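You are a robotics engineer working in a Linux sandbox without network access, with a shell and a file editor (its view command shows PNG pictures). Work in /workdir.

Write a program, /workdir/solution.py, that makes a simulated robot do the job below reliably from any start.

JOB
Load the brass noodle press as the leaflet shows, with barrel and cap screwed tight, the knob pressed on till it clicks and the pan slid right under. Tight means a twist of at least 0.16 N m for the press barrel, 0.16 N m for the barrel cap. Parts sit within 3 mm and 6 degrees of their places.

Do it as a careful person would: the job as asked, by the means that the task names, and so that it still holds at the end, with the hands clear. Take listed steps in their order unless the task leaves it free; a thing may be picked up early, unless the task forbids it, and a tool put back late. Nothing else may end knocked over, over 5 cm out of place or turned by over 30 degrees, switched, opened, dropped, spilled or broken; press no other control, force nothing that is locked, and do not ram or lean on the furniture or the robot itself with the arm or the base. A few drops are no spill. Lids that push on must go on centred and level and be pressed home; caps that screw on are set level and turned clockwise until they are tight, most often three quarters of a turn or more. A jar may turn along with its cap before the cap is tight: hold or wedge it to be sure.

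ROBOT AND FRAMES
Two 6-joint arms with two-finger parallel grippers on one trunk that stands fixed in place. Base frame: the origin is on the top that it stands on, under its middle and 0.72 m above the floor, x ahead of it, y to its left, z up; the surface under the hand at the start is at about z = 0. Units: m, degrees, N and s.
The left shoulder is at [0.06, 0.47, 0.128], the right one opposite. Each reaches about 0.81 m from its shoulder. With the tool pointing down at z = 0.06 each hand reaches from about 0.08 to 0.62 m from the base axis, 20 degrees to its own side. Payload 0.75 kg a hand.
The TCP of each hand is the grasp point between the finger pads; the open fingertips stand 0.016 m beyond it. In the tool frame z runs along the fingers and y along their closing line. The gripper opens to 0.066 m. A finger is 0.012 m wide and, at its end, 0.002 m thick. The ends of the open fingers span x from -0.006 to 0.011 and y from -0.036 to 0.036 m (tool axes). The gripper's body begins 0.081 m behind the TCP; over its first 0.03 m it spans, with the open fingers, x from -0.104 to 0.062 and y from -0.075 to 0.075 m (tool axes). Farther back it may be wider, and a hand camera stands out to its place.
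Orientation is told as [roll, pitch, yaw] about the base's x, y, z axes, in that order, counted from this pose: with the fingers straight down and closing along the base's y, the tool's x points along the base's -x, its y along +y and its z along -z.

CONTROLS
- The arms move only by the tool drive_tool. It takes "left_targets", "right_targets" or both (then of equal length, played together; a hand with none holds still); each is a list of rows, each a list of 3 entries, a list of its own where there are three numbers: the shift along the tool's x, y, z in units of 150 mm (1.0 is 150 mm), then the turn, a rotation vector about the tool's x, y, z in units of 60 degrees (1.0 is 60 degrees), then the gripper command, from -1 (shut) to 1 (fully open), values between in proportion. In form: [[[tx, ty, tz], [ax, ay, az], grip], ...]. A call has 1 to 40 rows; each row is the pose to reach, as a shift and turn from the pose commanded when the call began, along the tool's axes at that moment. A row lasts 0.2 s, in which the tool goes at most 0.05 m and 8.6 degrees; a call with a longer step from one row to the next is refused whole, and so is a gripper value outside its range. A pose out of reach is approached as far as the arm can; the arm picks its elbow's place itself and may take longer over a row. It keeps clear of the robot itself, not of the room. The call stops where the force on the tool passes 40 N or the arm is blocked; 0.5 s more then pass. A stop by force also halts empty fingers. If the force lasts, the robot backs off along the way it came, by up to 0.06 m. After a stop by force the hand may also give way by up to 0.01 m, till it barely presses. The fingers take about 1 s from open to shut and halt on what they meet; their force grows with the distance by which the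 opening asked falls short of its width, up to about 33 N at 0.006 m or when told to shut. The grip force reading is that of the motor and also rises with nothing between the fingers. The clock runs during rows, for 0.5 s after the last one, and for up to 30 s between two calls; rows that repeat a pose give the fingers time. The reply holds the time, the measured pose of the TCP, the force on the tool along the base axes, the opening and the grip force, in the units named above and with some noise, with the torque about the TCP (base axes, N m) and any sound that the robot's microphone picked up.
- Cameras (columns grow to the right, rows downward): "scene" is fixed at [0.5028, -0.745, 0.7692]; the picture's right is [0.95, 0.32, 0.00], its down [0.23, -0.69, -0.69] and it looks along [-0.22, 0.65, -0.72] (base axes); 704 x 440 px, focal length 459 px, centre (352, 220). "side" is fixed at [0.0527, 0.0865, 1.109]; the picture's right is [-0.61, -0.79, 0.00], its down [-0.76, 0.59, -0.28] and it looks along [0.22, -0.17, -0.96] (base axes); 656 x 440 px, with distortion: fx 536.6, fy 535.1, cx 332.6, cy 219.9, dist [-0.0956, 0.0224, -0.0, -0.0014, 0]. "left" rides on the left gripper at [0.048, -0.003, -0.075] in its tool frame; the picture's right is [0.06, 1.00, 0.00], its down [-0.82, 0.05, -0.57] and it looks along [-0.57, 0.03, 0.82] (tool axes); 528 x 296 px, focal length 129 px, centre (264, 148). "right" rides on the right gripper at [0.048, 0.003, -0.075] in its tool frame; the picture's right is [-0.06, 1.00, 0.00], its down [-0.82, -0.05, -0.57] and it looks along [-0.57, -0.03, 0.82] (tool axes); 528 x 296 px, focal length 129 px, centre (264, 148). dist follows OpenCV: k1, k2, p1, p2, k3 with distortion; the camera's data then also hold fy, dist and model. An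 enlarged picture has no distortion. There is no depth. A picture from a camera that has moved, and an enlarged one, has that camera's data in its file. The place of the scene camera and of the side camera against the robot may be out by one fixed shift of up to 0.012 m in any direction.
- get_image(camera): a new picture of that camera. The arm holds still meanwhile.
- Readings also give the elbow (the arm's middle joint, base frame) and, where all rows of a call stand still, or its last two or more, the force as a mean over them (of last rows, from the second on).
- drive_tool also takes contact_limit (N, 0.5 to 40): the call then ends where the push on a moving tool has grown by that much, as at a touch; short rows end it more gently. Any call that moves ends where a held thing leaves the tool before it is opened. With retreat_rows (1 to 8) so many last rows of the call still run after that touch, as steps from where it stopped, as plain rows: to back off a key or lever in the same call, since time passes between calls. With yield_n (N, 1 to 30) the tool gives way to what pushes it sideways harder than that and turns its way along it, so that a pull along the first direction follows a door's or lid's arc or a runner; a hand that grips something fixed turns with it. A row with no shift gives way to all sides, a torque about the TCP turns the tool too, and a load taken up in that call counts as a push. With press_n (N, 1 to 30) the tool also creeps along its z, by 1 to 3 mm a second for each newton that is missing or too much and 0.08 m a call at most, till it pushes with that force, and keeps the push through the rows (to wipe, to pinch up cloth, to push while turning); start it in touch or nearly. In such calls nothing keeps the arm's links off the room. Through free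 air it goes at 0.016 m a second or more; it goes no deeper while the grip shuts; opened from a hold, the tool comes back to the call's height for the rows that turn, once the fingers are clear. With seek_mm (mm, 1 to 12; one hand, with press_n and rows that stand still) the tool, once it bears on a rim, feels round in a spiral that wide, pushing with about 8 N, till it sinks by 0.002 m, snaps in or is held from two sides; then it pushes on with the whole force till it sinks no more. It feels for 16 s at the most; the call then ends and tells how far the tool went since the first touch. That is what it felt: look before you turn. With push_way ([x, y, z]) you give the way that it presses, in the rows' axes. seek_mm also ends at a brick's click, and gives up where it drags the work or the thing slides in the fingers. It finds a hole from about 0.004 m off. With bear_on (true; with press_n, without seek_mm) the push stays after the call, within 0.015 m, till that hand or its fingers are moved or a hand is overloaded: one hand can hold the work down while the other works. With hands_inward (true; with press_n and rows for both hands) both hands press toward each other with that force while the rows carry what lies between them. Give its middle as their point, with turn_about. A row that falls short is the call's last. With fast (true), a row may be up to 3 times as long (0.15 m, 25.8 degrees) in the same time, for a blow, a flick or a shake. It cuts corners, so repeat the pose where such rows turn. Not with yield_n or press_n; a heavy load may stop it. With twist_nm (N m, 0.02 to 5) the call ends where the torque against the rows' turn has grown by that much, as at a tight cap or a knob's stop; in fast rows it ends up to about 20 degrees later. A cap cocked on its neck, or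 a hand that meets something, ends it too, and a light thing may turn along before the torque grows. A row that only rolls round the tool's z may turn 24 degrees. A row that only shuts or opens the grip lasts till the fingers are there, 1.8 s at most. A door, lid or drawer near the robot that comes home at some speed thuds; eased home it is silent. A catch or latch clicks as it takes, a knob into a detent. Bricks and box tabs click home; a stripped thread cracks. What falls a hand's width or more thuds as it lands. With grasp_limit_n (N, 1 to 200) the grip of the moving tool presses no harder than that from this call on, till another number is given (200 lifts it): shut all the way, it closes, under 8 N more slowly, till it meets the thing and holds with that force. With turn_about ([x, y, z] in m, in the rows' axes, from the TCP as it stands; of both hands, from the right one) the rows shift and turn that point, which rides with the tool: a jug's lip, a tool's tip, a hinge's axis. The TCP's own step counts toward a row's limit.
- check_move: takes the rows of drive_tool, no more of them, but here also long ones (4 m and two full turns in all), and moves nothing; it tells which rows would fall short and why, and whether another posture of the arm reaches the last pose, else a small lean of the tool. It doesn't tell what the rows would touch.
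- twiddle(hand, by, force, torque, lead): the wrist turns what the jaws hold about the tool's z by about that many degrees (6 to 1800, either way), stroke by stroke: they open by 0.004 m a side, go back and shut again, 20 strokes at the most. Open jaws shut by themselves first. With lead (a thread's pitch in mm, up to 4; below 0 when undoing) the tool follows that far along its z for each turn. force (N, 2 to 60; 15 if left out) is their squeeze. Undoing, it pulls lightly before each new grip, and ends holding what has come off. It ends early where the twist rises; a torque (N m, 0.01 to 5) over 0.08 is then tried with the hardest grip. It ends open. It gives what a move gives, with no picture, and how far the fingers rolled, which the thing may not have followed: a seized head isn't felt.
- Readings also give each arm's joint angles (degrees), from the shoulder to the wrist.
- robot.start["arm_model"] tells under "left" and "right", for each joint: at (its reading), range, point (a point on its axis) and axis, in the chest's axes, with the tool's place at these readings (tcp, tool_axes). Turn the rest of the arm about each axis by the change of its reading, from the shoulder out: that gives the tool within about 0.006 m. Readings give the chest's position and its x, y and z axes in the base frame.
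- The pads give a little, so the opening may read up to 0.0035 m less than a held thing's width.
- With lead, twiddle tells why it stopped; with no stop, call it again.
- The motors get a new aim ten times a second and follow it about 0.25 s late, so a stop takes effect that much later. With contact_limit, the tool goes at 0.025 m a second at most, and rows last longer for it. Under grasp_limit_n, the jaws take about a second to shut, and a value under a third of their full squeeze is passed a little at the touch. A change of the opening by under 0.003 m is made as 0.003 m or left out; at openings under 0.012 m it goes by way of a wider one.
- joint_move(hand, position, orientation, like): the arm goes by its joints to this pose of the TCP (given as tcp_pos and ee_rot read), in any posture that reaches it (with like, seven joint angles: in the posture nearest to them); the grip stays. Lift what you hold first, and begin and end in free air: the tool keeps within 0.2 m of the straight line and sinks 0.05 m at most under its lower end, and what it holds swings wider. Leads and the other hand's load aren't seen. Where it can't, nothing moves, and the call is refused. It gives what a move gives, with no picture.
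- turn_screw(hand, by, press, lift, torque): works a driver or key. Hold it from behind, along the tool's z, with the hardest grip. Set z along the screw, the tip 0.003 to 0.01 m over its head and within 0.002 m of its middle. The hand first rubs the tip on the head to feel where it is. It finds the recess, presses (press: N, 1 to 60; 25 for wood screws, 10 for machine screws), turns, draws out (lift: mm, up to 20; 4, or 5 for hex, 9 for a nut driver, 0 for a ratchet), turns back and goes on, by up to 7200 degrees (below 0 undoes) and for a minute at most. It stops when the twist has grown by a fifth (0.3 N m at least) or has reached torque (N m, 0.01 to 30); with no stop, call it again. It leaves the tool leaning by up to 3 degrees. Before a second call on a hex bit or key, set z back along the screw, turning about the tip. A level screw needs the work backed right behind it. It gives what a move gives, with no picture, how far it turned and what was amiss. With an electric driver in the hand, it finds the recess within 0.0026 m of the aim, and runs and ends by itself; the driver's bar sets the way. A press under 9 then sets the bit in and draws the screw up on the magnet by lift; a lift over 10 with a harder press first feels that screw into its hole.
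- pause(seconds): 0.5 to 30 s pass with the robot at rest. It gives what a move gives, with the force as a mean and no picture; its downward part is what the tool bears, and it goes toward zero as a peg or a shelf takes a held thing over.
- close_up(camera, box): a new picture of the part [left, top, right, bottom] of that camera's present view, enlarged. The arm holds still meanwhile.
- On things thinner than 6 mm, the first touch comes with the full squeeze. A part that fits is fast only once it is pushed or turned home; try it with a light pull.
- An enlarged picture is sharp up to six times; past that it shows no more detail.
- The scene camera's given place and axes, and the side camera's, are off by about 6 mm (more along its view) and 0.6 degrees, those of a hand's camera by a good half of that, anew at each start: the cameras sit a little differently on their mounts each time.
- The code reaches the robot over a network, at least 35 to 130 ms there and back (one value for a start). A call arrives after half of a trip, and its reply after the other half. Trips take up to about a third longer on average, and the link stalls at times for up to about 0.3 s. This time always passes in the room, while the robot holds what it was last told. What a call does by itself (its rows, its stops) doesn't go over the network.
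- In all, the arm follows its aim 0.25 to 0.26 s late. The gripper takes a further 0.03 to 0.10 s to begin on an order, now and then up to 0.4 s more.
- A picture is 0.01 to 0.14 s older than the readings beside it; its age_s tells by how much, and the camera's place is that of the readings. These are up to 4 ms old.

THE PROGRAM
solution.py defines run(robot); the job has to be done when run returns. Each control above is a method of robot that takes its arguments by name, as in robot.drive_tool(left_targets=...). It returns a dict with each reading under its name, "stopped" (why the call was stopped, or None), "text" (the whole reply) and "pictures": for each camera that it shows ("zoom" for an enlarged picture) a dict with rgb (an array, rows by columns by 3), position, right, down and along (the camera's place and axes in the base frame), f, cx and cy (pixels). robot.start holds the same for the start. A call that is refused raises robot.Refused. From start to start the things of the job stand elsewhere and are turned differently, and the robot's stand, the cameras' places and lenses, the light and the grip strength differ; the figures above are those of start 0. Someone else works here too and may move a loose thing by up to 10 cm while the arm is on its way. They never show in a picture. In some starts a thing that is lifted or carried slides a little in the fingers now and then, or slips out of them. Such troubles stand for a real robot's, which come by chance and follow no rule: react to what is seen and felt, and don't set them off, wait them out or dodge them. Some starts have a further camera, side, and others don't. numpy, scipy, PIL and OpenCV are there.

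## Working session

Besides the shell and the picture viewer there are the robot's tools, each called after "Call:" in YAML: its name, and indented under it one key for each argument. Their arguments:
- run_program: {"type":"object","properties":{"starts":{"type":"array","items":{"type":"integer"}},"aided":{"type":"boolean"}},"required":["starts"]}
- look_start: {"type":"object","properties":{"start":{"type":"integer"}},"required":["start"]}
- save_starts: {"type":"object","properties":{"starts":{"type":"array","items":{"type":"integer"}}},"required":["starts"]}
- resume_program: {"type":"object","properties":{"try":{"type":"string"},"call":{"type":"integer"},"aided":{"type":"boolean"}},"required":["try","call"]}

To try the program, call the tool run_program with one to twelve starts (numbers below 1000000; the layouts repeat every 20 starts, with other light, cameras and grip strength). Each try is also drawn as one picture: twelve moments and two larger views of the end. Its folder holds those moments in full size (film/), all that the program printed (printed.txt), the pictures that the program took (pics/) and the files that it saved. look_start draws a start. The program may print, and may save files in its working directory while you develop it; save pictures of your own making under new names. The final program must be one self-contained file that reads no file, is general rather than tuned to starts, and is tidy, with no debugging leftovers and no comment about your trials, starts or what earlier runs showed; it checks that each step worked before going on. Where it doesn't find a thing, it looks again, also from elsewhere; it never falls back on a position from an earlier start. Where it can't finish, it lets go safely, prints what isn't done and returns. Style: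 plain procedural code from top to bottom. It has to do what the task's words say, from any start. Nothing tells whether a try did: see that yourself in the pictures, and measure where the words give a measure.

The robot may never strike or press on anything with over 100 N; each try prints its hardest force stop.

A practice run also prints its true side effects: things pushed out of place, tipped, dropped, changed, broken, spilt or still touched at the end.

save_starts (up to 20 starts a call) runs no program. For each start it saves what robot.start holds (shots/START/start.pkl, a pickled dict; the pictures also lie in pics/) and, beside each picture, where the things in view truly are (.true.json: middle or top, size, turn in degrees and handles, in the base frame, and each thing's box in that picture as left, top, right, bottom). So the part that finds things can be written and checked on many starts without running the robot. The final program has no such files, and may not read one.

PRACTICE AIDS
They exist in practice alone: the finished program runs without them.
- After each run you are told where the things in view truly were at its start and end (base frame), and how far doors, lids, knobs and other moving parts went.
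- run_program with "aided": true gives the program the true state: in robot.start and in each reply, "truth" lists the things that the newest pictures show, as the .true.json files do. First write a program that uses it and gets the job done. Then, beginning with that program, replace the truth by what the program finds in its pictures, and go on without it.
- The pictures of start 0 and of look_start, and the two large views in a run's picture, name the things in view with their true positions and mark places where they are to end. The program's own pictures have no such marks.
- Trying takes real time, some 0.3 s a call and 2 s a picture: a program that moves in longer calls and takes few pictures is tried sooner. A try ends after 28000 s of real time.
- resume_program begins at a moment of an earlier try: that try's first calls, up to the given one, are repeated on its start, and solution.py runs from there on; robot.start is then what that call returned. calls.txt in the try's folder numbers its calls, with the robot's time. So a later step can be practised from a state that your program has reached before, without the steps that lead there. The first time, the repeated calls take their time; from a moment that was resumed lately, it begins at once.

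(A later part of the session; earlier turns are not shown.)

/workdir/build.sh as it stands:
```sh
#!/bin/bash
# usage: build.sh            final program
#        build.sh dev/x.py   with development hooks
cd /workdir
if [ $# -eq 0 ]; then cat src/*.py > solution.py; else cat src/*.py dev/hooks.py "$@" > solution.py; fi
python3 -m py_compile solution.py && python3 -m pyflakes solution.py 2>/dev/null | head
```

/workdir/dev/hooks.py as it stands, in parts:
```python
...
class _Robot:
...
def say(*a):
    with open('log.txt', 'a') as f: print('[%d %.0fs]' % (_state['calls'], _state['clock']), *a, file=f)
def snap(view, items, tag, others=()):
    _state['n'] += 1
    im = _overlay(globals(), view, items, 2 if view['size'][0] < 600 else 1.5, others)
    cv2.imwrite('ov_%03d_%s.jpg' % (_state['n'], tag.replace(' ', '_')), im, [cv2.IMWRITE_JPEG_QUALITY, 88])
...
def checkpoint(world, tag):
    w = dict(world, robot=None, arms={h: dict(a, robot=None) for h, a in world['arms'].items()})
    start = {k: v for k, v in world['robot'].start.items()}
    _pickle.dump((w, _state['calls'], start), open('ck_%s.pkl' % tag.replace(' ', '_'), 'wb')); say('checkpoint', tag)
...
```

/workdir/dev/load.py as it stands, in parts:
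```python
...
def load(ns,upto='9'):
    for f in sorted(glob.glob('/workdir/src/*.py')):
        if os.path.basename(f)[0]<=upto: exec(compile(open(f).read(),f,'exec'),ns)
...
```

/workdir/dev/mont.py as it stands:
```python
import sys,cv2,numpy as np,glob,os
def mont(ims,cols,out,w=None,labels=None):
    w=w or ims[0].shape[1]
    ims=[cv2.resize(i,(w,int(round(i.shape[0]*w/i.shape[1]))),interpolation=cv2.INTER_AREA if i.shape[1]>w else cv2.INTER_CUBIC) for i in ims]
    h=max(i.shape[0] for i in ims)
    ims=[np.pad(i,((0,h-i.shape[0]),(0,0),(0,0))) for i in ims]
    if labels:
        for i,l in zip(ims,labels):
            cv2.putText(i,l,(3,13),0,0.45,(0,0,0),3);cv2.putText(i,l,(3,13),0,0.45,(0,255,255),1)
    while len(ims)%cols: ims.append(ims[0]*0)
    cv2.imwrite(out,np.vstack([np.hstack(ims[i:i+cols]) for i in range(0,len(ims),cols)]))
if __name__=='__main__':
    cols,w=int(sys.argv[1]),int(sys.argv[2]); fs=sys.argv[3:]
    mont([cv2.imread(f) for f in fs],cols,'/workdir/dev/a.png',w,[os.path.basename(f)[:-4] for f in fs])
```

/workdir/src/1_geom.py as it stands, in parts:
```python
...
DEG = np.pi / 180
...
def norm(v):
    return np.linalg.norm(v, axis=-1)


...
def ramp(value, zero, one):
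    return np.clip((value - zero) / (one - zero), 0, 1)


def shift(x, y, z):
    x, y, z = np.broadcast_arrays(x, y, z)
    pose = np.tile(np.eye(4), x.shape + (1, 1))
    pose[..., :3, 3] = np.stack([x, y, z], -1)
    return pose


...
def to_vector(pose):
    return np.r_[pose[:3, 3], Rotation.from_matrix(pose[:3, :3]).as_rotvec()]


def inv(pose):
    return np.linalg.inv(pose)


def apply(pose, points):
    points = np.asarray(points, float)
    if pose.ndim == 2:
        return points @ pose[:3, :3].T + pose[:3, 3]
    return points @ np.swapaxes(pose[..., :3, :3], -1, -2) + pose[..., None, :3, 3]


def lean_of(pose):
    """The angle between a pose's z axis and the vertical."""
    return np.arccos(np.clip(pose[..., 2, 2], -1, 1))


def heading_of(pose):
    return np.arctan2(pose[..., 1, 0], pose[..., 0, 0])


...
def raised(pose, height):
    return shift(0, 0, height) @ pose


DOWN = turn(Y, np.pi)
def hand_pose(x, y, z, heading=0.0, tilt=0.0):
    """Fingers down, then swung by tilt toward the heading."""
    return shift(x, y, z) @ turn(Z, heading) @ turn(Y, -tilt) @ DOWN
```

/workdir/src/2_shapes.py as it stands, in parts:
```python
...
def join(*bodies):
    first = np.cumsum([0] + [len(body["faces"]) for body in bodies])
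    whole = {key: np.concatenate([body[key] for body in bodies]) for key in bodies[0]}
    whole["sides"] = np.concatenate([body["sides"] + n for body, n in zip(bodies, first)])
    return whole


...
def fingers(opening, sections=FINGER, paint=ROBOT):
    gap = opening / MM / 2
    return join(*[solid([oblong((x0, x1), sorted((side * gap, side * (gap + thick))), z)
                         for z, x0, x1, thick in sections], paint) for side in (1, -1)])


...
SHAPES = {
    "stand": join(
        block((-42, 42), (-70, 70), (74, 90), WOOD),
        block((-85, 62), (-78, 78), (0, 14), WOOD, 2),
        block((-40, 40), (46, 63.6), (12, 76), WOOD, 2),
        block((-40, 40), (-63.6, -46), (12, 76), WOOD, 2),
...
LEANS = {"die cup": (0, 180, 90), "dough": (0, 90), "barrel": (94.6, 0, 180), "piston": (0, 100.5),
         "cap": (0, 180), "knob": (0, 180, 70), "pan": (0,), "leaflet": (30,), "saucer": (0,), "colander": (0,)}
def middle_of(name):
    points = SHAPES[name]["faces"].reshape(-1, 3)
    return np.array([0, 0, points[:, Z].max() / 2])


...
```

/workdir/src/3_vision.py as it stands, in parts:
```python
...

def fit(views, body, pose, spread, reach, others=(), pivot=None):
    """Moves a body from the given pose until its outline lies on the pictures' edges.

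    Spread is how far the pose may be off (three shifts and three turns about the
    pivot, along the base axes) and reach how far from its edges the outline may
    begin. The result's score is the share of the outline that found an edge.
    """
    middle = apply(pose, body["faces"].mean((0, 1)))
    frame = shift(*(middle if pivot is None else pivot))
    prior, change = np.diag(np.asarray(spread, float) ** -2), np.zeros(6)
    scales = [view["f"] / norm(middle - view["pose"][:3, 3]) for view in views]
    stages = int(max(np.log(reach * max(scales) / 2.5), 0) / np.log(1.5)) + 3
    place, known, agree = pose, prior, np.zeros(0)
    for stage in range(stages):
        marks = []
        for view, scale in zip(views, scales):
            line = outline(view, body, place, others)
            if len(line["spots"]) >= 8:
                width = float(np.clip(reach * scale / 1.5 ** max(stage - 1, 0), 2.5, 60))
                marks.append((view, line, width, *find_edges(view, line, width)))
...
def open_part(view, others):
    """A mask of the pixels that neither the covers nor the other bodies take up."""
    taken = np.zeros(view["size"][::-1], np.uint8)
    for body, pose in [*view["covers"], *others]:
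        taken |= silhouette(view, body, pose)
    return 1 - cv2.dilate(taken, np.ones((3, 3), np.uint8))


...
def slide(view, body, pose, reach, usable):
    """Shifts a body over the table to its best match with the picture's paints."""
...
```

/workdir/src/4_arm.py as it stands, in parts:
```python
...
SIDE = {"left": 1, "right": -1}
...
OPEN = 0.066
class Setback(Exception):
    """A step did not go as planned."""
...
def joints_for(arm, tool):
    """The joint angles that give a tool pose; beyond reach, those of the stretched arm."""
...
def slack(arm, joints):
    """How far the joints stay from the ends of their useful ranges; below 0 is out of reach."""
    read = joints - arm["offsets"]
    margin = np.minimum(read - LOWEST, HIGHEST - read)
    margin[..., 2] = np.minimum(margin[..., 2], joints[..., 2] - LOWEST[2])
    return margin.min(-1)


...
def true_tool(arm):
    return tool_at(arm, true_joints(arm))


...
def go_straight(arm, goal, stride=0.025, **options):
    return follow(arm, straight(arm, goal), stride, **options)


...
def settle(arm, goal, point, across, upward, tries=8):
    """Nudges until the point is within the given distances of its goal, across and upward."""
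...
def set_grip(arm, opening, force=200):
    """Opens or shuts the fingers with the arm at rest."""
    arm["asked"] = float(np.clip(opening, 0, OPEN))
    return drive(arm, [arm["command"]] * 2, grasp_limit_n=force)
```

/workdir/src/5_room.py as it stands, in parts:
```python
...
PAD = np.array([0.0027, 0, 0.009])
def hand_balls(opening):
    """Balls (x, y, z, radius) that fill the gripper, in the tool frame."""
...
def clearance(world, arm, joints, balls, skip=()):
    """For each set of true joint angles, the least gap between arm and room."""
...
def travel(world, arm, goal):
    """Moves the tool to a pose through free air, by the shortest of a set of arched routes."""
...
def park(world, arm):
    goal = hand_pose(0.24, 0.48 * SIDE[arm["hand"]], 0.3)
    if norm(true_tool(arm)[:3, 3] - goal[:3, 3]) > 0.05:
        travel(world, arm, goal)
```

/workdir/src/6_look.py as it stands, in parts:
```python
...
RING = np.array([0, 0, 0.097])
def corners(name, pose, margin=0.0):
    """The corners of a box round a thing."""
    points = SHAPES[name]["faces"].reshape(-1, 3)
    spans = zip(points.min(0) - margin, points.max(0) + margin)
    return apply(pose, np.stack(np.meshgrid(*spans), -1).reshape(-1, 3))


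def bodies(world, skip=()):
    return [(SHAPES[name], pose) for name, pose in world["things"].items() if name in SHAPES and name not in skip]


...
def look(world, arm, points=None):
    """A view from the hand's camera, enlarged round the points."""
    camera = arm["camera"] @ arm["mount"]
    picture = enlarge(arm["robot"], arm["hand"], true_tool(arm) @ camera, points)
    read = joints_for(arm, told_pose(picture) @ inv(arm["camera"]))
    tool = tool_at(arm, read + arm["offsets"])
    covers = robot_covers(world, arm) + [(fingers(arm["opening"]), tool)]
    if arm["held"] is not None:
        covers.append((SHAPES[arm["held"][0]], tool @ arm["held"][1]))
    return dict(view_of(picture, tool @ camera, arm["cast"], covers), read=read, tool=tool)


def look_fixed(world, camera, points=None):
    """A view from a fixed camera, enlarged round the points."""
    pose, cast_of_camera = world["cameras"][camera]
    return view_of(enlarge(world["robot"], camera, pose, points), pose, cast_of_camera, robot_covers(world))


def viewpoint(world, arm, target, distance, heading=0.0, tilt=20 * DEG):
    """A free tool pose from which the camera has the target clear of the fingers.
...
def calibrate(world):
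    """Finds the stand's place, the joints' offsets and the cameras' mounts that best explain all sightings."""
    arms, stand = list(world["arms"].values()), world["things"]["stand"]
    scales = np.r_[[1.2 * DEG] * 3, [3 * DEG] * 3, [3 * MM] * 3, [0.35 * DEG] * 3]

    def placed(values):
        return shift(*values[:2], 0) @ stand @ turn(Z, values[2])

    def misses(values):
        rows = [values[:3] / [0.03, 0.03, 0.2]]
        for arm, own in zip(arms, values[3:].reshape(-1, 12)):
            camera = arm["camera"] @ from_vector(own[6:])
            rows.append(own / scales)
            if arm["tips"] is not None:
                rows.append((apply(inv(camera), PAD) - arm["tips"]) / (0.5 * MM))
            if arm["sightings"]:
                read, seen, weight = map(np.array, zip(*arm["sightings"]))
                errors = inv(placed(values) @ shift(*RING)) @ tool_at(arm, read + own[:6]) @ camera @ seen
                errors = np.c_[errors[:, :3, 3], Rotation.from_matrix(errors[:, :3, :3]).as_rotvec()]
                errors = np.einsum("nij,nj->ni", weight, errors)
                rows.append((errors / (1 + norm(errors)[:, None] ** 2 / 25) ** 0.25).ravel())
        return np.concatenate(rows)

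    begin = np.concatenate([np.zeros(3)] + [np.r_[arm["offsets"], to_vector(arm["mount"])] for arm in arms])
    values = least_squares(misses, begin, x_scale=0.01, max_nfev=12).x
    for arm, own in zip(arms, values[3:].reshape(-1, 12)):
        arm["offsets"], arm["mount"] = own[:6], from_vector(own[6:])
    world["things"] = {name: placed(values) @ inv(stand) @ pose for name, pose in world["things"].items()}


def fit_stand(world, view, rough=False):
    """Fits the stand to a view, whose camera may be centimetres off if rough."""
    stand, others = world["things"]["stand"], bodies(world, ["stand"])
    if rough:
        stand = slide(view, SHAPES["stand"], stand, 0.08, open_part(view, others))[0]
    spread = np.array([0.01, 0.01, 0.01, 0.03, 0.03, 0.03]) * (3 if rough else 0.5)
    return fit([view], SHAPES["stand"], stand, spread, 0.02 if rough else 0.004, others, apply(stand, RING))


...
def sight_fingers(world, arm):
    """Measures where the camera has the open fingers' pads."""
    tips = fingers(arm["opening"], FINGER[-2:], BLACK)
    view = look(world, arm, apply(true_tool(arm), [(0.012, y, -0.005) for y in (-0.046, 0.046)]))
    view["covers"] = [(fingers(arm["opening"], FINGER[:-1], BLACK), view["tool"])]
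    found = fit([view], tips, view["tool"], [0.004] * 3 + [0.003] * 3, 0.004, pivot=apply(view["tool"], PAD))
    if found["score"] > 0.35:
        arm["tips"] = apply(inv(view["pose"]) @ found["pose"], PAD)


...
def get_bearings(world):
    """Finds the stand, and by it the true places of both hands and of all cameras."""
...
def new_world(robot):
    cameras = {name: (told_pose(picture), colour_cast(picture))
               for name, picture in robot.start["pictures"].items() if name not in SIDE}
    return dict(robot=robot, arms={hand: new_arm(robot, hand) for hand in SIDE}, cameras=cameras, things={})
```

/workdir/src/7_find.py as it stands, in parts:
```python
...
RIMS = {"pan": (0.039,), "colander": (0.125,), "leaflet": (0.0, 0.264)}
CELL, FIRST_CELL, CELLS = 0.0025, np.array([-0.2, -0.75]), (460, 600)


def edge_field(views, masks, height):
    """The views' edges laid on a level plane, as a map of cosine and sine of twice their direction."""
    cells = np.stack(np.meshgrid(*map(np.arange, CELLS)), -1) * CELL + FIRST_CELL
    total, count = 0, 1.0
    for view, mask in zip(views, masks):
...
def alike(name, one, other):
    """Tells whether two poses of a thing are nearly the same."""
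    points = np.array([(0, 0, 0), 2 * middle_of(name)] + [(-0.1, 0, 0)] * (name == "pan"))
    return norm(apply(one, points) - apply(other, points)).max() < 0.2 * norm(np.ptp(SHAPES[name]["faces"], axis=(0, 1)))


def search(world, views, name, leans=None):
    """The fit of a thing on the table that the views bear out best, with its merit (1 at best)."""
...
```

View /workdir/start0/pics/000_scene.png

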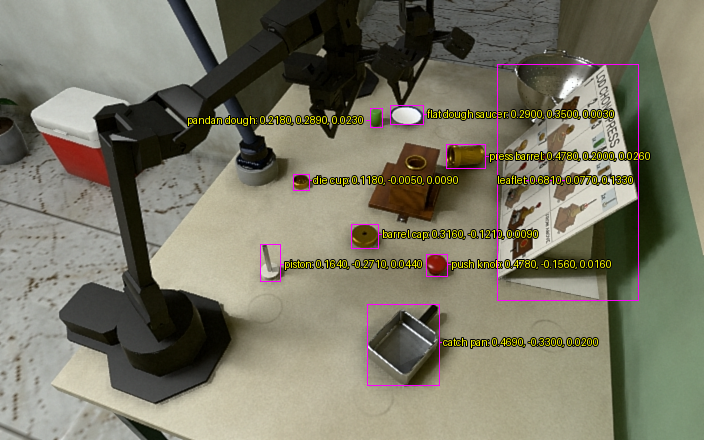

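```bash
cd /workdir; python3 - <<'E'
import json,glob
for s in range(20):
    T={}
    for f in glob.glob(f'shots/{s}/pics/*.true.json'):
        for t in json.load(open(f))['things']: T.setdefault(t['name'],t)
    if s==0: 
        for t in T.values(): print(t)
    print(s,' | '.join('%s %.2f,%.2f%s'%(n.split()[-1] if n!='barrel cap' else 'cap',t.get('centre',t.get('top',[0,0]))[0],t.get('centre',t.get('top',[0,0]))[1],(' y%.0f t%.0f'%(t['yaw'],t.get('tilt',0)) if t.get('tilt',0)>5 or n=='catch pan' else '')) for n,t in sorted(T.items())))
E
```

```text
{'name': 'die cup', 'centre': [0.118, -0.005, 0.009], 'size': [0.038, 0.038, 0.017], 'yaw': 62.0, 'tilt': 0, 'foot_top_z': [0.0, 0.017], 'box': [338, 302, 357, 322]}
{'name': 'pandan dough', 'centre': [0.218, 0.289, 0.023], 'size': [0.03, 0.03, 0.045], 'yaw': 11.0, 'tilt': 0, 'foot_top_z': [0.0, 0.045], 'box': [188, 353, 208, 369]}
{'name': 'piston', 'centre': [0.164, -0.271, 0.044], 'size': [0.038, 0.038, 0.088], 'yaw': 170.0, 'tilt': 0, 'foot_top_z': [0.0, 0.088], 'box': [422, 206, 441, 228]}
{'name': 'catch pan', 'centre': [0.469, -0.33, 0.02], 'size': [0.086, 0.148, 0.04], 'yaw': 157.0, 'tilt': 0, 'foot_top_z': [0.0, 0.04], 'box': [334, 73, 402, 111]}
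{'name': 'press barrel', 'centre': [0.478, 0.2, 0.026], 'size': [0.057, 0.057, 0.08], 'yaw': 30.0, 'tilt': 95, 'foot_top_z': [-0.006, 0.058], 'box': [142, 216, 171, 246]}
{'name': 'barrel cap', 'centre': [0.316, -0.121, 0.009], 'size': [0.056, 0.056, 0.017], 'yaw': -36.0, 'tilt': 0, 'foot_top_z': [0.0, 0.017], 'box': [320, 194, 346, 220]}
{'name': 'push knob', 'centre': [0.478, -0.156, 0.016], 'size': [0.042, 0.042, 0.031], 'yaw': -50.0, 'tilt': 0, 'foot_top_z': [0.0, 0.031], 'box': [291, 130, 310, 149]}
{'name': 'flat dough saucer', 'centre': [0.29, 0.35, 0.003], 'size': [0.084, 0.084, 0.006], 'yaw': -90.0, 'tilt': 0, 'foot_top_z': [0.0, 0.006], 'box': [132, 334, 178, 358]}
{'name': 'leaflet', 'centre': [0.681, 0.077, 0.133], 'size': [0.42, 0.193, 0.265], 'yaw': -86.0, 'tilt': 0, 'foot_top_z': [0.0, 0.265], 'box': [10, -10, 265, 225]}
0 cap 0.32,-0.12 | pan 0.47,-0.33 y157 t0 | cup 0.12,-0.01 | saucer 0.29,0.35 | leaflet 0.68,0.08 | dough 0.22,0.29 | piston 0.16,-0.27 | barrel 0.48,0.20 y30 t95 | knob 0.48,-0.16
1 cap 0.02,-0.20 | pan 0.33,-0.37 y180 t0 | colander 0.47,0.39 | cup 0.18,0.20 | saucer 0.09,0.25 | leaflet 0.48,-0.05 | dough 0.04,-0.08 | piston 0.12,0.08 | barrel 0.31,0.06 y93 t95 | knob 0.14,-0.24
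2 cap 0.22,-0.15 | pan 0.41,-0.34 y8 t0 | cup 0.16,0.01 | saucer 0.24,0.30 | leaflet 0.56,0.00 | dough 0.34,0.28 | piston 0.13,-0.20 | barrel 0.32,0.18 y78 t95 | knob 0.33,-0.19
3 cap 0.32,-0.03 | pan 0.35,-0.26 y-134 t0 | cup 0.44,0.08 | saucer 0.24,0.40 | leaflet 0.63,0.06 | dough 0.41,0.39 | piston 0.20,-0.21 | barrel 0.33,0.26 y15 t95 | knob 0.12,-0.10
4 cap 0.20,-0.11 | pan 0.25,-0.37 y-145 t0 | cup 0.13,0.11 | saucer 0.29,0.25 | leaflet 0.69,-0.03 | dough 0.20,0.10 | piston 0.51,-0.10 | barrel 0.39,0.14 y-136 t95 | knob 0.27,-0.16
5 cap 0.32,-0.20 | pan 0.39,-0.35 y32 t0 | cup 0.14,0.06 | saucer 0.24,0.30 | leaflet 0.60,0.00 | dough 0.19,0.12 | piston 0.43,-0.19 | barrel 0.41,0.23 y-74 t95 | knob 0.08,-0.12
6 cap 0.40,-0.13 | pan 0.37,-0.28 y-136 t0 | cup 0.17,-0.05 | saucer 0.24,0.30 | leaflet 0.62,0.03 | dough 0.32,0.39 | piston 0.39,0.12 | barrel 0.43,0.20 y-18 t95 | knob 0.10,-0.25
7 cap 0.26,-0.20 | pan 0.45,-0.43 y-23 t0 | cup 0.15,-0.15 | saucer 0.24,0.25 | leaflet 0.61,-0.05 | dough 0.24,0.08 | piston 0.17,-0.06 | barrel 0.41,0.14 y132 t95 | knob 0.27,-0.33
8 cap 0.12,-0.20 | pan 0.34,-0.31 y-25 t0 | colander 0.57,0.39 | cup 0.06,0.25 | saucer 0.19,0.25 | leaflet 0.56,-0.11 | dough 0.35,0.21 | piston 0.39,-0.18 | barrel 0.28,0.26 y92 t95 | knob 0.23,-0.37
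9 cap 0.31,-0.22 | pan 0.31,-0.44 y91 t0 | colander 0.62,0.39 | cup 0.12,-0.11 | saucer 0.36,0.30 | leaflet 0.53,-0.09 | dough 0.38,0.34 | piston 0.04,-0.15 | barrel 0.26,0.14 y-174 t95 | knob 0.19,-0.36
10 cap 0.18,-0.14 | pan 0.56,-0.31 y169 t0 | cup 0.32,0.36 | saucer 0.21,0.30 | leaflet 0.51,0.02 | dough 0.25,0.38 y-33 t90 | piston 0.21,-0.06 | barrel 0.19,0.13 y121 t95 | knob 0.31,-0.30
11 cap 0.22,-0.17 | pan 0.32,-0.38 y-96 t0 | cup 0.26,0.11 | saucer 0.24,0.25 | leaflet 0.63,-0.04 | dough 0.41,0.26 | piston 0.35,-0.26 | barrel 0.47,-0.01 y35 t95 | knob 0.07,-0.19
12 cap 0.25,-0.14 | pan 0.36,-0.37 y67 t0 | cup 0.17,0.18 | saucer 0.24,0.30 | leaflet 0.62,0.04 | dough 0.21,0.03 | piston 0.34,-0.16 | barrel 0.31,0.15 y71 t95 | knob 0.17,-0.23
13 cap 0.24,-0.08 | pan 0.52,-0.33 y-4 t0 | cup 0.23,0.02 | saucer 0.29,0.25 | leaflet 0.68,-0.04 | dough 0.18,0.10 | piston 0.49,0.06 | barrel 0.42,0.19 y0 t95 | knob 0.27,-0.18
14 cap 0.21,-0.01 | pan 0.36,-0.30 y25 t0 | cup 0.27,0.02 | saucer 0.29,0.25 | leaflet 0.66,-0.01 | dough 0.47,0.08 | piston 0.20,-0.12 | barrel 0.25,0.11 y-99 t95 | knob 0.12,-0.19
15 cap 0.37,-0.19 | pan 0.45,-0.35 y-6 t0 | colander 0.67,0.39 | cup 0.17,-0.21 | saucer 0.29,0.25 | leaflet 0.61,-0.03 | dough 0.47,0.04 | piston 0.24,-0.03 | barrel 0.37,0.13 y117 t95 | knob 0.05,-0.24
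16 cap 0.19,-0.02 | pan 0.33,-0.15 y18 t0 | cup 0.40,0.42 | saucer 0.24,0.40 | leaflet 0.63,0.13 | dough 0.36,0.25 | piston 0.46,-0.17 | barrel 0.47,0.26 y-97 t95 | knob 0.22,-0.21
17 cap 0.23,-0.17 | pan 0.41,-0.40 y19 t0 | cup 0.22,-0.02 | saucer 0.29,0.25 | leaflet 0.67,-0.09 | dough 0.30,0.06 | piston 0.36,-0.23 | barrel 0.51,0.11 y38 t95 | knob 0.15,-0.16
18 cap 0.20,-0.20 | pan 0.42,-0.40 y-76 t0 | cup 0.17,0.10 | saucer 0.24,0.30 | leaflet 0.61,0.00 | dough 0.08,0.15 | piston 0.19,-0.04 | barrel 0.42,0.18 y74 t95 | knob 0.30,-0.16
19 cap 0.17,-0.07 | pan 0.28,-0.42 y-9 t0 | cup 0.42,0.28 | saucer 0.24,0.30 | leaflet 0.62,0.03 | dough 0.27,0.19 | piston 0.38,-0.13 | barrel 0.42,0.07 y96 t95 | knob 0.31,-0.22
```

```bash
cd /workdir; python3 - <<'E'
import re
p='src/3_vision.py'; s=open(p).read()
s=s.replace('''def fit(views, body, pose, spread, reach, others=(), pivot=None):
    """Moves a body from the given pose until its outline lies on the pictures' edges.

    Spread is how far the pose may be off (three shifts and three turns about the
    pivot, along the base axes) and reach how far from its edges the outline may
    begin. The result's score is the share of the outline that found an edge.
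    """
    middle = apply(pose, body["faces"].mean((0, 1)))
    frame = shift(*(middle if pivot is None else pivot))
    prior, change = np.diag(np.asarray(spread, float) ** -2), np.zeros(6)
''','''def fit(views, body, pose, spread, reach, others=(), pivot=None):
    """Moves a body from the given pose until its outline lies on the pictures' edges.

    Spread is how far the pose may be off (three shifts and three turns, in the frame
    of the pivot) and reach how far from its edges the outline may begin. The result's
    score is the share of the outline that found an edge.
    """
    middle = apply(pose, body["faces"].mean((0, 1)))
    pivot = shift(*middle) if pivot is None else pivot
    frame, axes = shift(*pivot[:3, 3]), np.kron(np.eye(2), pivot[:3, :3])
    prior, change = axes @ np.diag(np.asarray(spread, float) ** -2) @ axes.T, np.zeros(6)
''')
open(p,'w').write(s)
p='src/6_look.py'; s=open(p).read()
s=s.replace("0.02 if rough else 0.004, others, apply(stand, RING))","0.02 if rough else 0.004, others, stand @ shift(*RING))")
s=s.replace('pivot=apply(view["tool"], PAD))','pivot=view["tool"] @ shift(*PAD))')
open(p,'w').write(s)
E
cat >> src/7_find.py <<'E'


def overview(world, step):
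    """Views of the whole table from the fixed cameras and from both hands; each step looks from other places."""
    views = [look_fixed(world, camera, tile) for camera in world["cameras"] for tile in
             [None] + [[(x, y + side, 0) for x in (0, 0.6) for side in (-0.27, 0.27)] for y in (-0.25, 0.25)]]
    for hand, arm in world["arms"].items():
        for x, y, heading, tilt in LOOKOUTS[step % len(LOOKOUTS)]:
            try:
                travel(world, arm, hand_pose(x, y * SIDE[hand], 0.3, -heading * DEG * SIDE[hand], tilt * DEG))
            except Setback:
                continue
            views += [look(world, arm, apply(true_tool(arm), [(u, v * k, 0.225) for u in (0.11, -0.12) for v in (-0.06, 0.33)]))
                      for k in (-1, 1)]
        park(world, arm)
    return views


def survey(world, names):
    """Finds the named things on the table. For a missing part it looks again from elsewhere."""
    for name in names:
        world["things"].pop(name, None)
    views = []
    for step in range(len(LOOKOUTS)):
        views += overview(world, step)
        for name in names:
            if name not in world["things"]:
                found = search(world, views, name, LEANS[name][:1] if step == 0 and name != "dough" else None)
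                if found["merit"] > 0.34:
                    world["things"][name] = found["pose"]
        if all(name in world["things"] for name in names if name in PARTS):
            return
E
python3 - <<'E'
p='/workdir/src/7_find.py'; s=open(p).read()
s=s.replace('''CELL, FIRST_CELL, CELLS = 0.0025, np.array([-0.2, -0.75]), (460, 600)
''','''CELL, FIRST_CELL, CELLS = 0.0025, np.array([-0.2, -0.75]), (460, 600)
# Places (x, y, heading, tilt) from which the left hand overlooks the table; the right one mirrors them.
LOOKOUTS = [[(0.3, 0.32, 90, 0), (0.3, 0.22, 90, 24)],
            [(0.15, 0.2, 30, 0), (0.38, 0.15, 120, 10)],
            [(0.2, 0.4, 0, 15), (0.2, 0.12, 60, 20)]]
PARTS = ["die cup", "dough", "barrel", "piston", "cap", "knob", "pan"]
''')
open(p,'w').write(s)
E
grep -n "stand" -r shots/0/pics/*.true.json | head -c 600; echo; python3 - <<'E'
import pickle,glob,numpy as np
for s in [20,21,2]+list(range(23,40)):
    d=glob.glob(f'/workdir/runs/01[012]_start{s}')[0]
    w=pickle.load(open(d+'/ck_bearings.pkl','rb'))[0]
    p=w['things']['stand'][:2,3]; print(s%20,np.round(p,3),[round(float(np.linalg.norm(p-a['shoulder'][:2])),3) for a in w['arms'].values()])
E
cat runs/010_start2/calls.txt | head -50
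```

```text
0 [0.381 0.049] [0.529, 0.61]
1 [ 0.182 -0.051] [0.535, 0.436]
2 [ 0.33  -0.004] [0.546, 0.538]
3 [0.328 0.097] [0.459, 0.627]
4 [ 0.382 -0.045] [0.607, 0.534]
5 [ 0.33  -0.003] [0.545, 0.54]
6 [ 0.34  -0.002] [0.549, 0.545]
7 [ 0.335 -0.051] [0.589, 0.501]
8 [ 0.278 -0.05 ] [0.564, 0.473]
9 [ 0.336 -0.048] [0.587, 0.504]
10 [ 0.328 -0.   ] [0.541, 0.541]
11 [ 0.328 -0.055] [0.59, 0.494]
12 [0.331 0.001] [0.542, 0.544]
13 [ 0.391 -0.053] [0.619, 0.533]
14 [ 0.378 -0.048] [0.608, 0.529]
15 [ 0.382 -0.051] [0.612, 0.529]
16 [0.331 0.105] [0.455, 0.635]
17 [ 0.378 -0.052] [0.611, 0.526]
18 [ 0.328 -0.001] [0.542, 0.54]
19 [0.333 0.002] [0.542, 0.546]
1 0.8 s joint_move
2 4.0 s drive_tool
3 4.8 s joint_move
4 7.4 s drive_tool
5 7.5 s close_up
6 7.7 s close_up
7 7.9 s close_up
8 11.0 s drive_tool
9 11.0 s close_up
10 13.8 s drive_tool
11 13.8 s close_up
12 16.9 s drive_tool
13 16.9 s close_up
14 19.3 s drive_tool
15 19.3 s close_up
16 22.1 s drive_tool
17 22.1 s close_up
18 25.5 s drive_tool
19 25.5 s close_up
20 28.6 s drive_tool
21 28.7 s close_up
22 31.7 s drive_tool
23 31.8 s close_up
24 34.8 s drive_tool
25 34.9 s close_up
26 37.3 s drive_tool
27 37.4 s close_up
28 40.1 s drive_tool
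29 40.2 s close_up
30 43.5 s drive_tool
31 43.6 s close_up
32 43.8 s close_up
33 43.9 s close_up
34 44.0 s close_up
35 44.1 s close_up
36 44.2 s close_up
37 44.2 s close_up
38 44.3 s close_up
39 47.5 s drive_tool
40 47.6 s close_up
41 47.6 s close_up
42 49.3 s drive_tool
43 49.3 s close_up
44 49.4 s close_up
45 49.5 s close_up
46 53.0 s drive_tool
47 56.2 s drive_tool
48 56.3 s close_up
49 56.3 s close_up
50 58.0 s drive_tool
```

```bash
cd /workdir; python3 - <<'E'
p='src/6_look.py'; s=open(p).read()
s=s.replace('''    return [(SHAPES[name], pose) for name, pose in world["things"].items() if name in SHAPES and name not in skip]
''','''    """Shapes and poses of all things, the held ones too."""
    held = {arm["held"][0]: true_tool(arm) @ arm["held"][1] for arm in world["arms"].values() if arm["held"]}
    return [(SHAPES[name], pose) for name, pose in {**world["things"], **held}.items() if name not in skip]
''')
s=s.replace('''    if arm["held"] is not None:
        covers.append((SHAPES[arm["held"][0]], tool @ arm["held"][1]))
''','')
s=s.replace('''    world["things"] = {name: placed(values) @ inv(stand) @ pose for name, pose in world["things"].items()}
''','''    change = placed(values) @ inv(stand)
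    world["things"] = {name: change @ pose for name, pose in world["things"].items()}
    world["cameras"] = {name: (change @ pose, gains) for name, (pose, gains) in world["cameras"].items()}
''')
s=s.replace("cameras=cameras, things={})","cameras=cameras, things={},\n                fitted=[])")
open(p,'w').write(s)
E
cat > src/8_handle.py <<'E'


# ---------------------------------------------------------------- planning grips

# For each part: height of the pads on its axis, its width there, and the grip's force.
GRIPS = {"die cup": (0.015, 0.038, 200), "dough": (0.032, 0.03, 4), "barrel": (0.055, 0.0458, 200),
         "piston": (0.072, 0.0098, 200), "cap": (0.011, 0.0556, 200), "knob": (0.021, 0.042, 200),
         "pan": (0.028, 0.012, 200)}
TILTS, SPINS = np.arange(-90, 91, 7.5) * DEG, np.arange(0, 360, 15) * DEG


def grips(name):
    """Tool poses in a part's frame, by kind and spin. The spins of one kind hold a round part alike."""
    return hand_pose(0, 0, GRIPS[name][0], SPINS[None], TILTS[:, None]) @ shift(*-PAD)


def open_width(name):
    return min(GRIPS[name][1] + 0.03, OPEN)


def effort(world, arm, name, poses, kinds=slice(None)):
    """How awkward each grip is for taking a part through the poses, letting go at the first; inf if it cannot."""
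    tools = np.array([pose @ grips(name)[kinds] for pose in poses])
    tools = np.concatenate([tools[:1] @ shift(0, 0, -0.03), tools])
    joints = joints_for(arm, tools)
    room = slack(arm, joints).min(0)
    good = (room > 1 * DEG) & (np.abs(np.diff(joints, axis=0)).max((0, -1)) < 60 * DEG) & (tools[1, ..., Z, Z] < 0.1)
    gaps = np.zeros(room.shape)
    gaps[good] = clearance(world, arm, joints[:, good].reshape(-1, 6), hand_balls(open_width(name)),
                           [name]).reshape(len(tools), -1).min(0) if good.any() else 0
    cost = (ramp(room, 20 * DEG, 0) ** 2 + 2 * ramp(gaps, 0.025, 0) ** 2 + 3 * abs(tools[1, ..., Z, Y])
            + 0.1 * abs(joints[1, ..., 3]) + 0.1 * abs(joints[1, ..., 5]))
    return np.where(good & (gaps > 0.002), cost, np.inf)


def lifting(pose):
    return [pose, raised(pose, 0.04)]


# ---------------------------------------------------------------- taking and leaving

def refit(world, arm, name, reach):
    """Looks at a part on the table and corrects its pose. Tells whether it is about where it was."""
    body, pose, others = SHAPES[name], world["things"][name], bodies(world, [name])
    view = look(world, arm, corners(name, pose, 1.5 * reach))
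    if reach > 0.005:
        pose = slide(view, body, pose, reach, open_part(view, bodies(world, [name, "saucer"])))[0]
    found = fit([view], body, pose, [reach, reach, 0.4 * reach, 0.008, 0.008, 0.15], 0.5 * reach, others)
    if found["score"] > 0.45:
        world["things"][name] = found["pose"]
    return found["score"] > 0.45


def see_load(world, arm):
    """Measures how the held part sits in the fingers."""
    name, pose = arm["held"]
    view = look(world, arm, corners(name, true_tool(arm) @ pose, 0.008))
    found = fit([view], SHAPES[name], view["tool"] @ pose, [0.003, 0.001, 0.003, 0.015, 0.06, 0.03], 0.004,
                pivot=view["tool"] @ shift(*PAD))
    if found["score"] > 0.4:
        arm["held"] = name, inv(view["tool"]) @ found["pose"]
    return found["score"] > 0.4


def best_spin(world, arm, name, poses, kind):
    costs = effort(world, arm, name, poses, [kind])[0]
    if not np.isfinite(costs.min()):
        raise Setback(f"the {arm['hand']} hand has no grip on the {name}")
    return grips(name)[kind, np.argmin(costs)]


def take(world, arm, name, kind):
    """Grips a part on the table and lifts it."""
    things = world["things"]
    grip = best_spin(world, arm, name, lifting(things[name]), kind)
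    tool = things[name] @ grip
    bearing = np.arctan2(*(tool[:3, 3] - arm["shoulder"])[[Y, X]])
    heading = (heading_of(tool @ DOWN) - bearing + np.pi) % (2 * np.pi) - np.pi
    arm["asked"] = OPEN
    travel(world, arm, viewpoint(world, arm, apply(things[name], middle_of(name)), 0.22, heading, lean_of(tool @ DOWN)))
    if not refit(world, arm, name, 0.02):
        raise Setback(f"the {name} is not where it was")
    arm["asked"] = open_width(name)
    above = max(apply(inv(grip), SHAPES[name]["faces"].reshape(-1, 3))[:, Z].min(), -0.05) - 0.026
    travel(world, arm, things[name] @ grip @ shift(0, 0, above))
    if not refit(world, arm, name, 0.005):
        raise Setback(f"the {name} is not where it was")
    settle(arm, things[name] @ grip @ shift(0, 0, above), PAD, 0.0015, 0.004)
    go_straight(arm, things[name] @ grip @ shift(0, 0, -0.002), 0.008)
    if not refit(world, arm, name, 0.004):
        raise Setback(f"the {name} is not where it was")
    settle(arm, things[name] @ grip, PAD, 0.0008, 0.0008)
    set_grip(arm, 0, GRIPS[name][2])
    if abs(arm["opening"] + 0.0015 - GRIPS[name][1]) > 0.004:
        raise Setback(f"the fingers missed the {name}")
    pose = inv(true_tool(arm)) @ things.pop(name)
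    arm["held"] = name, shift(0, -apply(pose, inv(grip)[:3, 3] * 0 + apply(grip, PAD))[Y], 0) @ pose
    go_straight(arm, raised(true_tool(arm), 0.04), 0.01)
    see_load(world, arm)
E
cat > dev/exp2.py <<'E'
_fit=fit
_tag=[None]
def fit(views,body,pose,spread,reach,others=(),pivot=None):
    f=_fit(views,body,pose,spread,reach,others,pivot)
    if _tag[0]:
        name=[n for n in SHAPES if SHAPES[n] is body]
        name=name[0] if name else 'work'
        m=middle_of(name) if name in SHAPES else RING
        say(' fit',name,'%.2f n%d'%(f['score'],f['count']),'moved',(apply(f['pose'],m)-apply(pose,m))*1000,to_vector(f['pose']@inv(pose))[3:]/DEG)
        for v in views: snap(v,[(body,f['pose'])],name,others)
    return f
def run(robot):
    robot=_Robot(robot); world=new_world(robot)
    get_bearings(world)
    survey(world,['leaflet','colander','barrel','cap','die cup','knob','dough','saucer','pan','piston'])
    for n,p in world['things'].items(): say(n,apply(p,middle_of(n))*1000,lean_of(p)/DEG)
    checkpoint(world,'survey')
    _tag[0]=1
    name='die cup'; S=world['things']['stand']
    seat=S@shift(0,0,0.095)
    c={h:effort(world,a,name,lifting(world['things'][name])).min(1)+effort(world,a,name,[seat,raised(seat,.02)]).min(1)+3*abs(TILTS) for h,a in world['arms'].items()}
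    say(c)
    h=min(c,key=lambda h:c[h].min()); arm=world['arms'][h]; kind=int(np.argmin(c[h]))
    take(world,arm,name,kind)
    say('held',apply(arm['held'][1],[0,0,GRIPS[name][0]])*1000,arm['opening'])
    grip=best_spin(world,arm,name,[seat,raised(seat,.02)],kind)
    travel(world,arm,raised(seat,.015)@grip)
    see_load(world,arm)
    checkpoint(world,'hover')
    look(world,arm)
    for c in world['cameras']: look_fixed(world,c,corners('stand',S,.02))
E
./build.sh dev/exp2.py
```

```text
(no output)
```

Call:
run_program:
  starts: [2]
  aided: true

```text
start 2: the program ran to its end; ended at 100 s after 73 calls; force stops 0; side effects: lod die is still touched; picture: runs/013_start2/film.png
truly, at the start (base frame, m): die cup middle [0.16, 0.015, 0.009], turned -82.0 degrees; pandan dough middle [0.336, 0.281, 0.023], turned 105.0 degrees; piston middle [0.132, -0.195, 0.044], turned 1.0 degrees; catch pan middle [0.414, -0.344, 0.02], turned 8.0 degrees; press barrel middle [0.321, 0.177, 0.026], turned 78.0 degrees; barrel cap middle [0.217, -0.149, 0.009], turned -159.0 degrees; push knob middle [0.334, -0.193, 0.016], turned 24.0 degrees; leaflet middle [0.565, 0.0, 0.133], turned -91.0 degrees; flat dough saucer middle [0.24, 0.3, 0.003], turned -90.0 degrees
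truly, at the end (base frame, m): die cup middle [0.333, 0.001, 0.121], turned -103.0 degrees; pandan dough middle [0.336, 0.281, 0.023], turned 105.0 degrees; piston middle [0.132, -0.195, 0.044], turned 1.0 degrees; catch pan middle [0.414, -0.344, 0.02], turned 8.0 degrees; press barrel middle [0.321, 0.177, 0.026], turned 78.0 degrees; barrel cap middle [0.217, -0.149, 0.009], turned -159.0 degrees; push knob middle [0.334, -0.193, 0.016], turned 24.0 degrees; leaflet middle [0.565, 0.0, 0.133], turned -91.0 degrees; flat dough saucer middle [0.24, 0.3, 0.003], turned -90.0 degrees
```

```bash
cd /workdir/runs/013_start2; cat log.txt; ls; python3 ../../dev/mont.py 3 640 ov_*.jpg $(ls pics/*.png | tail -3)
```

```text
[52 61s] stand [330.45  -4.18  48.5 ] 0.0
[52 61s] leaflet [544.14  -5.93 135.12] 29.405491690224967
[52 61s] colander [621.66 431.55  62.55] 0.05031514361988531
[52 61s] barrel [323.53 173.02  25.41] 94.82664288524998
[52 61s] cap [ 215.8  -151.83    9.09] 0.031412496183767506
[52 61s] die cup [160.47  12.97   8.69] 0.050550496875335575
[52 61s] knob [ 332.39 -197.5    15.46] 0.01028601659218495
[52 61s] dough [339.49 276.39  22.32] 0.016411551350172107
[52 61s] saucer [243.46 296.71   3.12] 0.0864023764226702
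[52 61s] pan [ 407.09 -323.3    20.39] 0.32741647096874255
[52 61s] piston [ 129.74 -196.92   45.29] 0.07519380363004843
[52 61s] checkpoint survey
[52 61s] {'left': array([ inf,  inf,  inf,  inf,  inf,  inf, 4.45, 3.45, 2.95, 2.46, 1.95, 1.49, 0.9 , 1.33, 1.77, 2.23, 2.79, 3.29, 3.92, 4.4 , 5.68,  inf,  inf,  inf,  inf]), 'right': array([ inf,  inf,  inf,  inf,  inf,  inf, 4.68, 3.62, 3.01, 2.48, 1.97, 1.45, 0.87, 1.31, 1.76, 2.22, 2.79, 3.37, 4.  , 4.42, 5.69,  inf,  inf,  inf,  inf])}
[54 86s]  fit die cup 0.85 n99 moved [-0.44 -0.15 -3.32] [ 0.01 -0.02 -0.79]
[56 87s]  fit die cup 0.68 n99 moved [-0.39 -0.87  1.97] [-0.06 -0.03 -0.12]
[59 89s]  fit die cup 0.75 n99 moved [-0.22 -0.14  0.43] [-0.    0.05  0.04]
[68 97s]  fit die cup 0.68 n80 moved [-0.13  0.25 -0.26] [-1.2   0.34 -0.26]
[68 97s] held [0.16 0.16 7.1 ] 0.036
[70 100s]  fit die cup 0.75 n79 moved [-0.19 -0.2   0.75] [0.06 0.24 0.1 ]
[70 100s] checkpoint hover
calls.txt
ck_hover.pkl
ck_survey.pkl
film
film.png
log.txt
ov_001_die_cup.jpg
ov_002_die_cup.jpg
ov_003_die_cup.jpg
ov_004_die_cup.jpg
ov_005_die_cup.jpg
pics
printed.txt
solution.py
```

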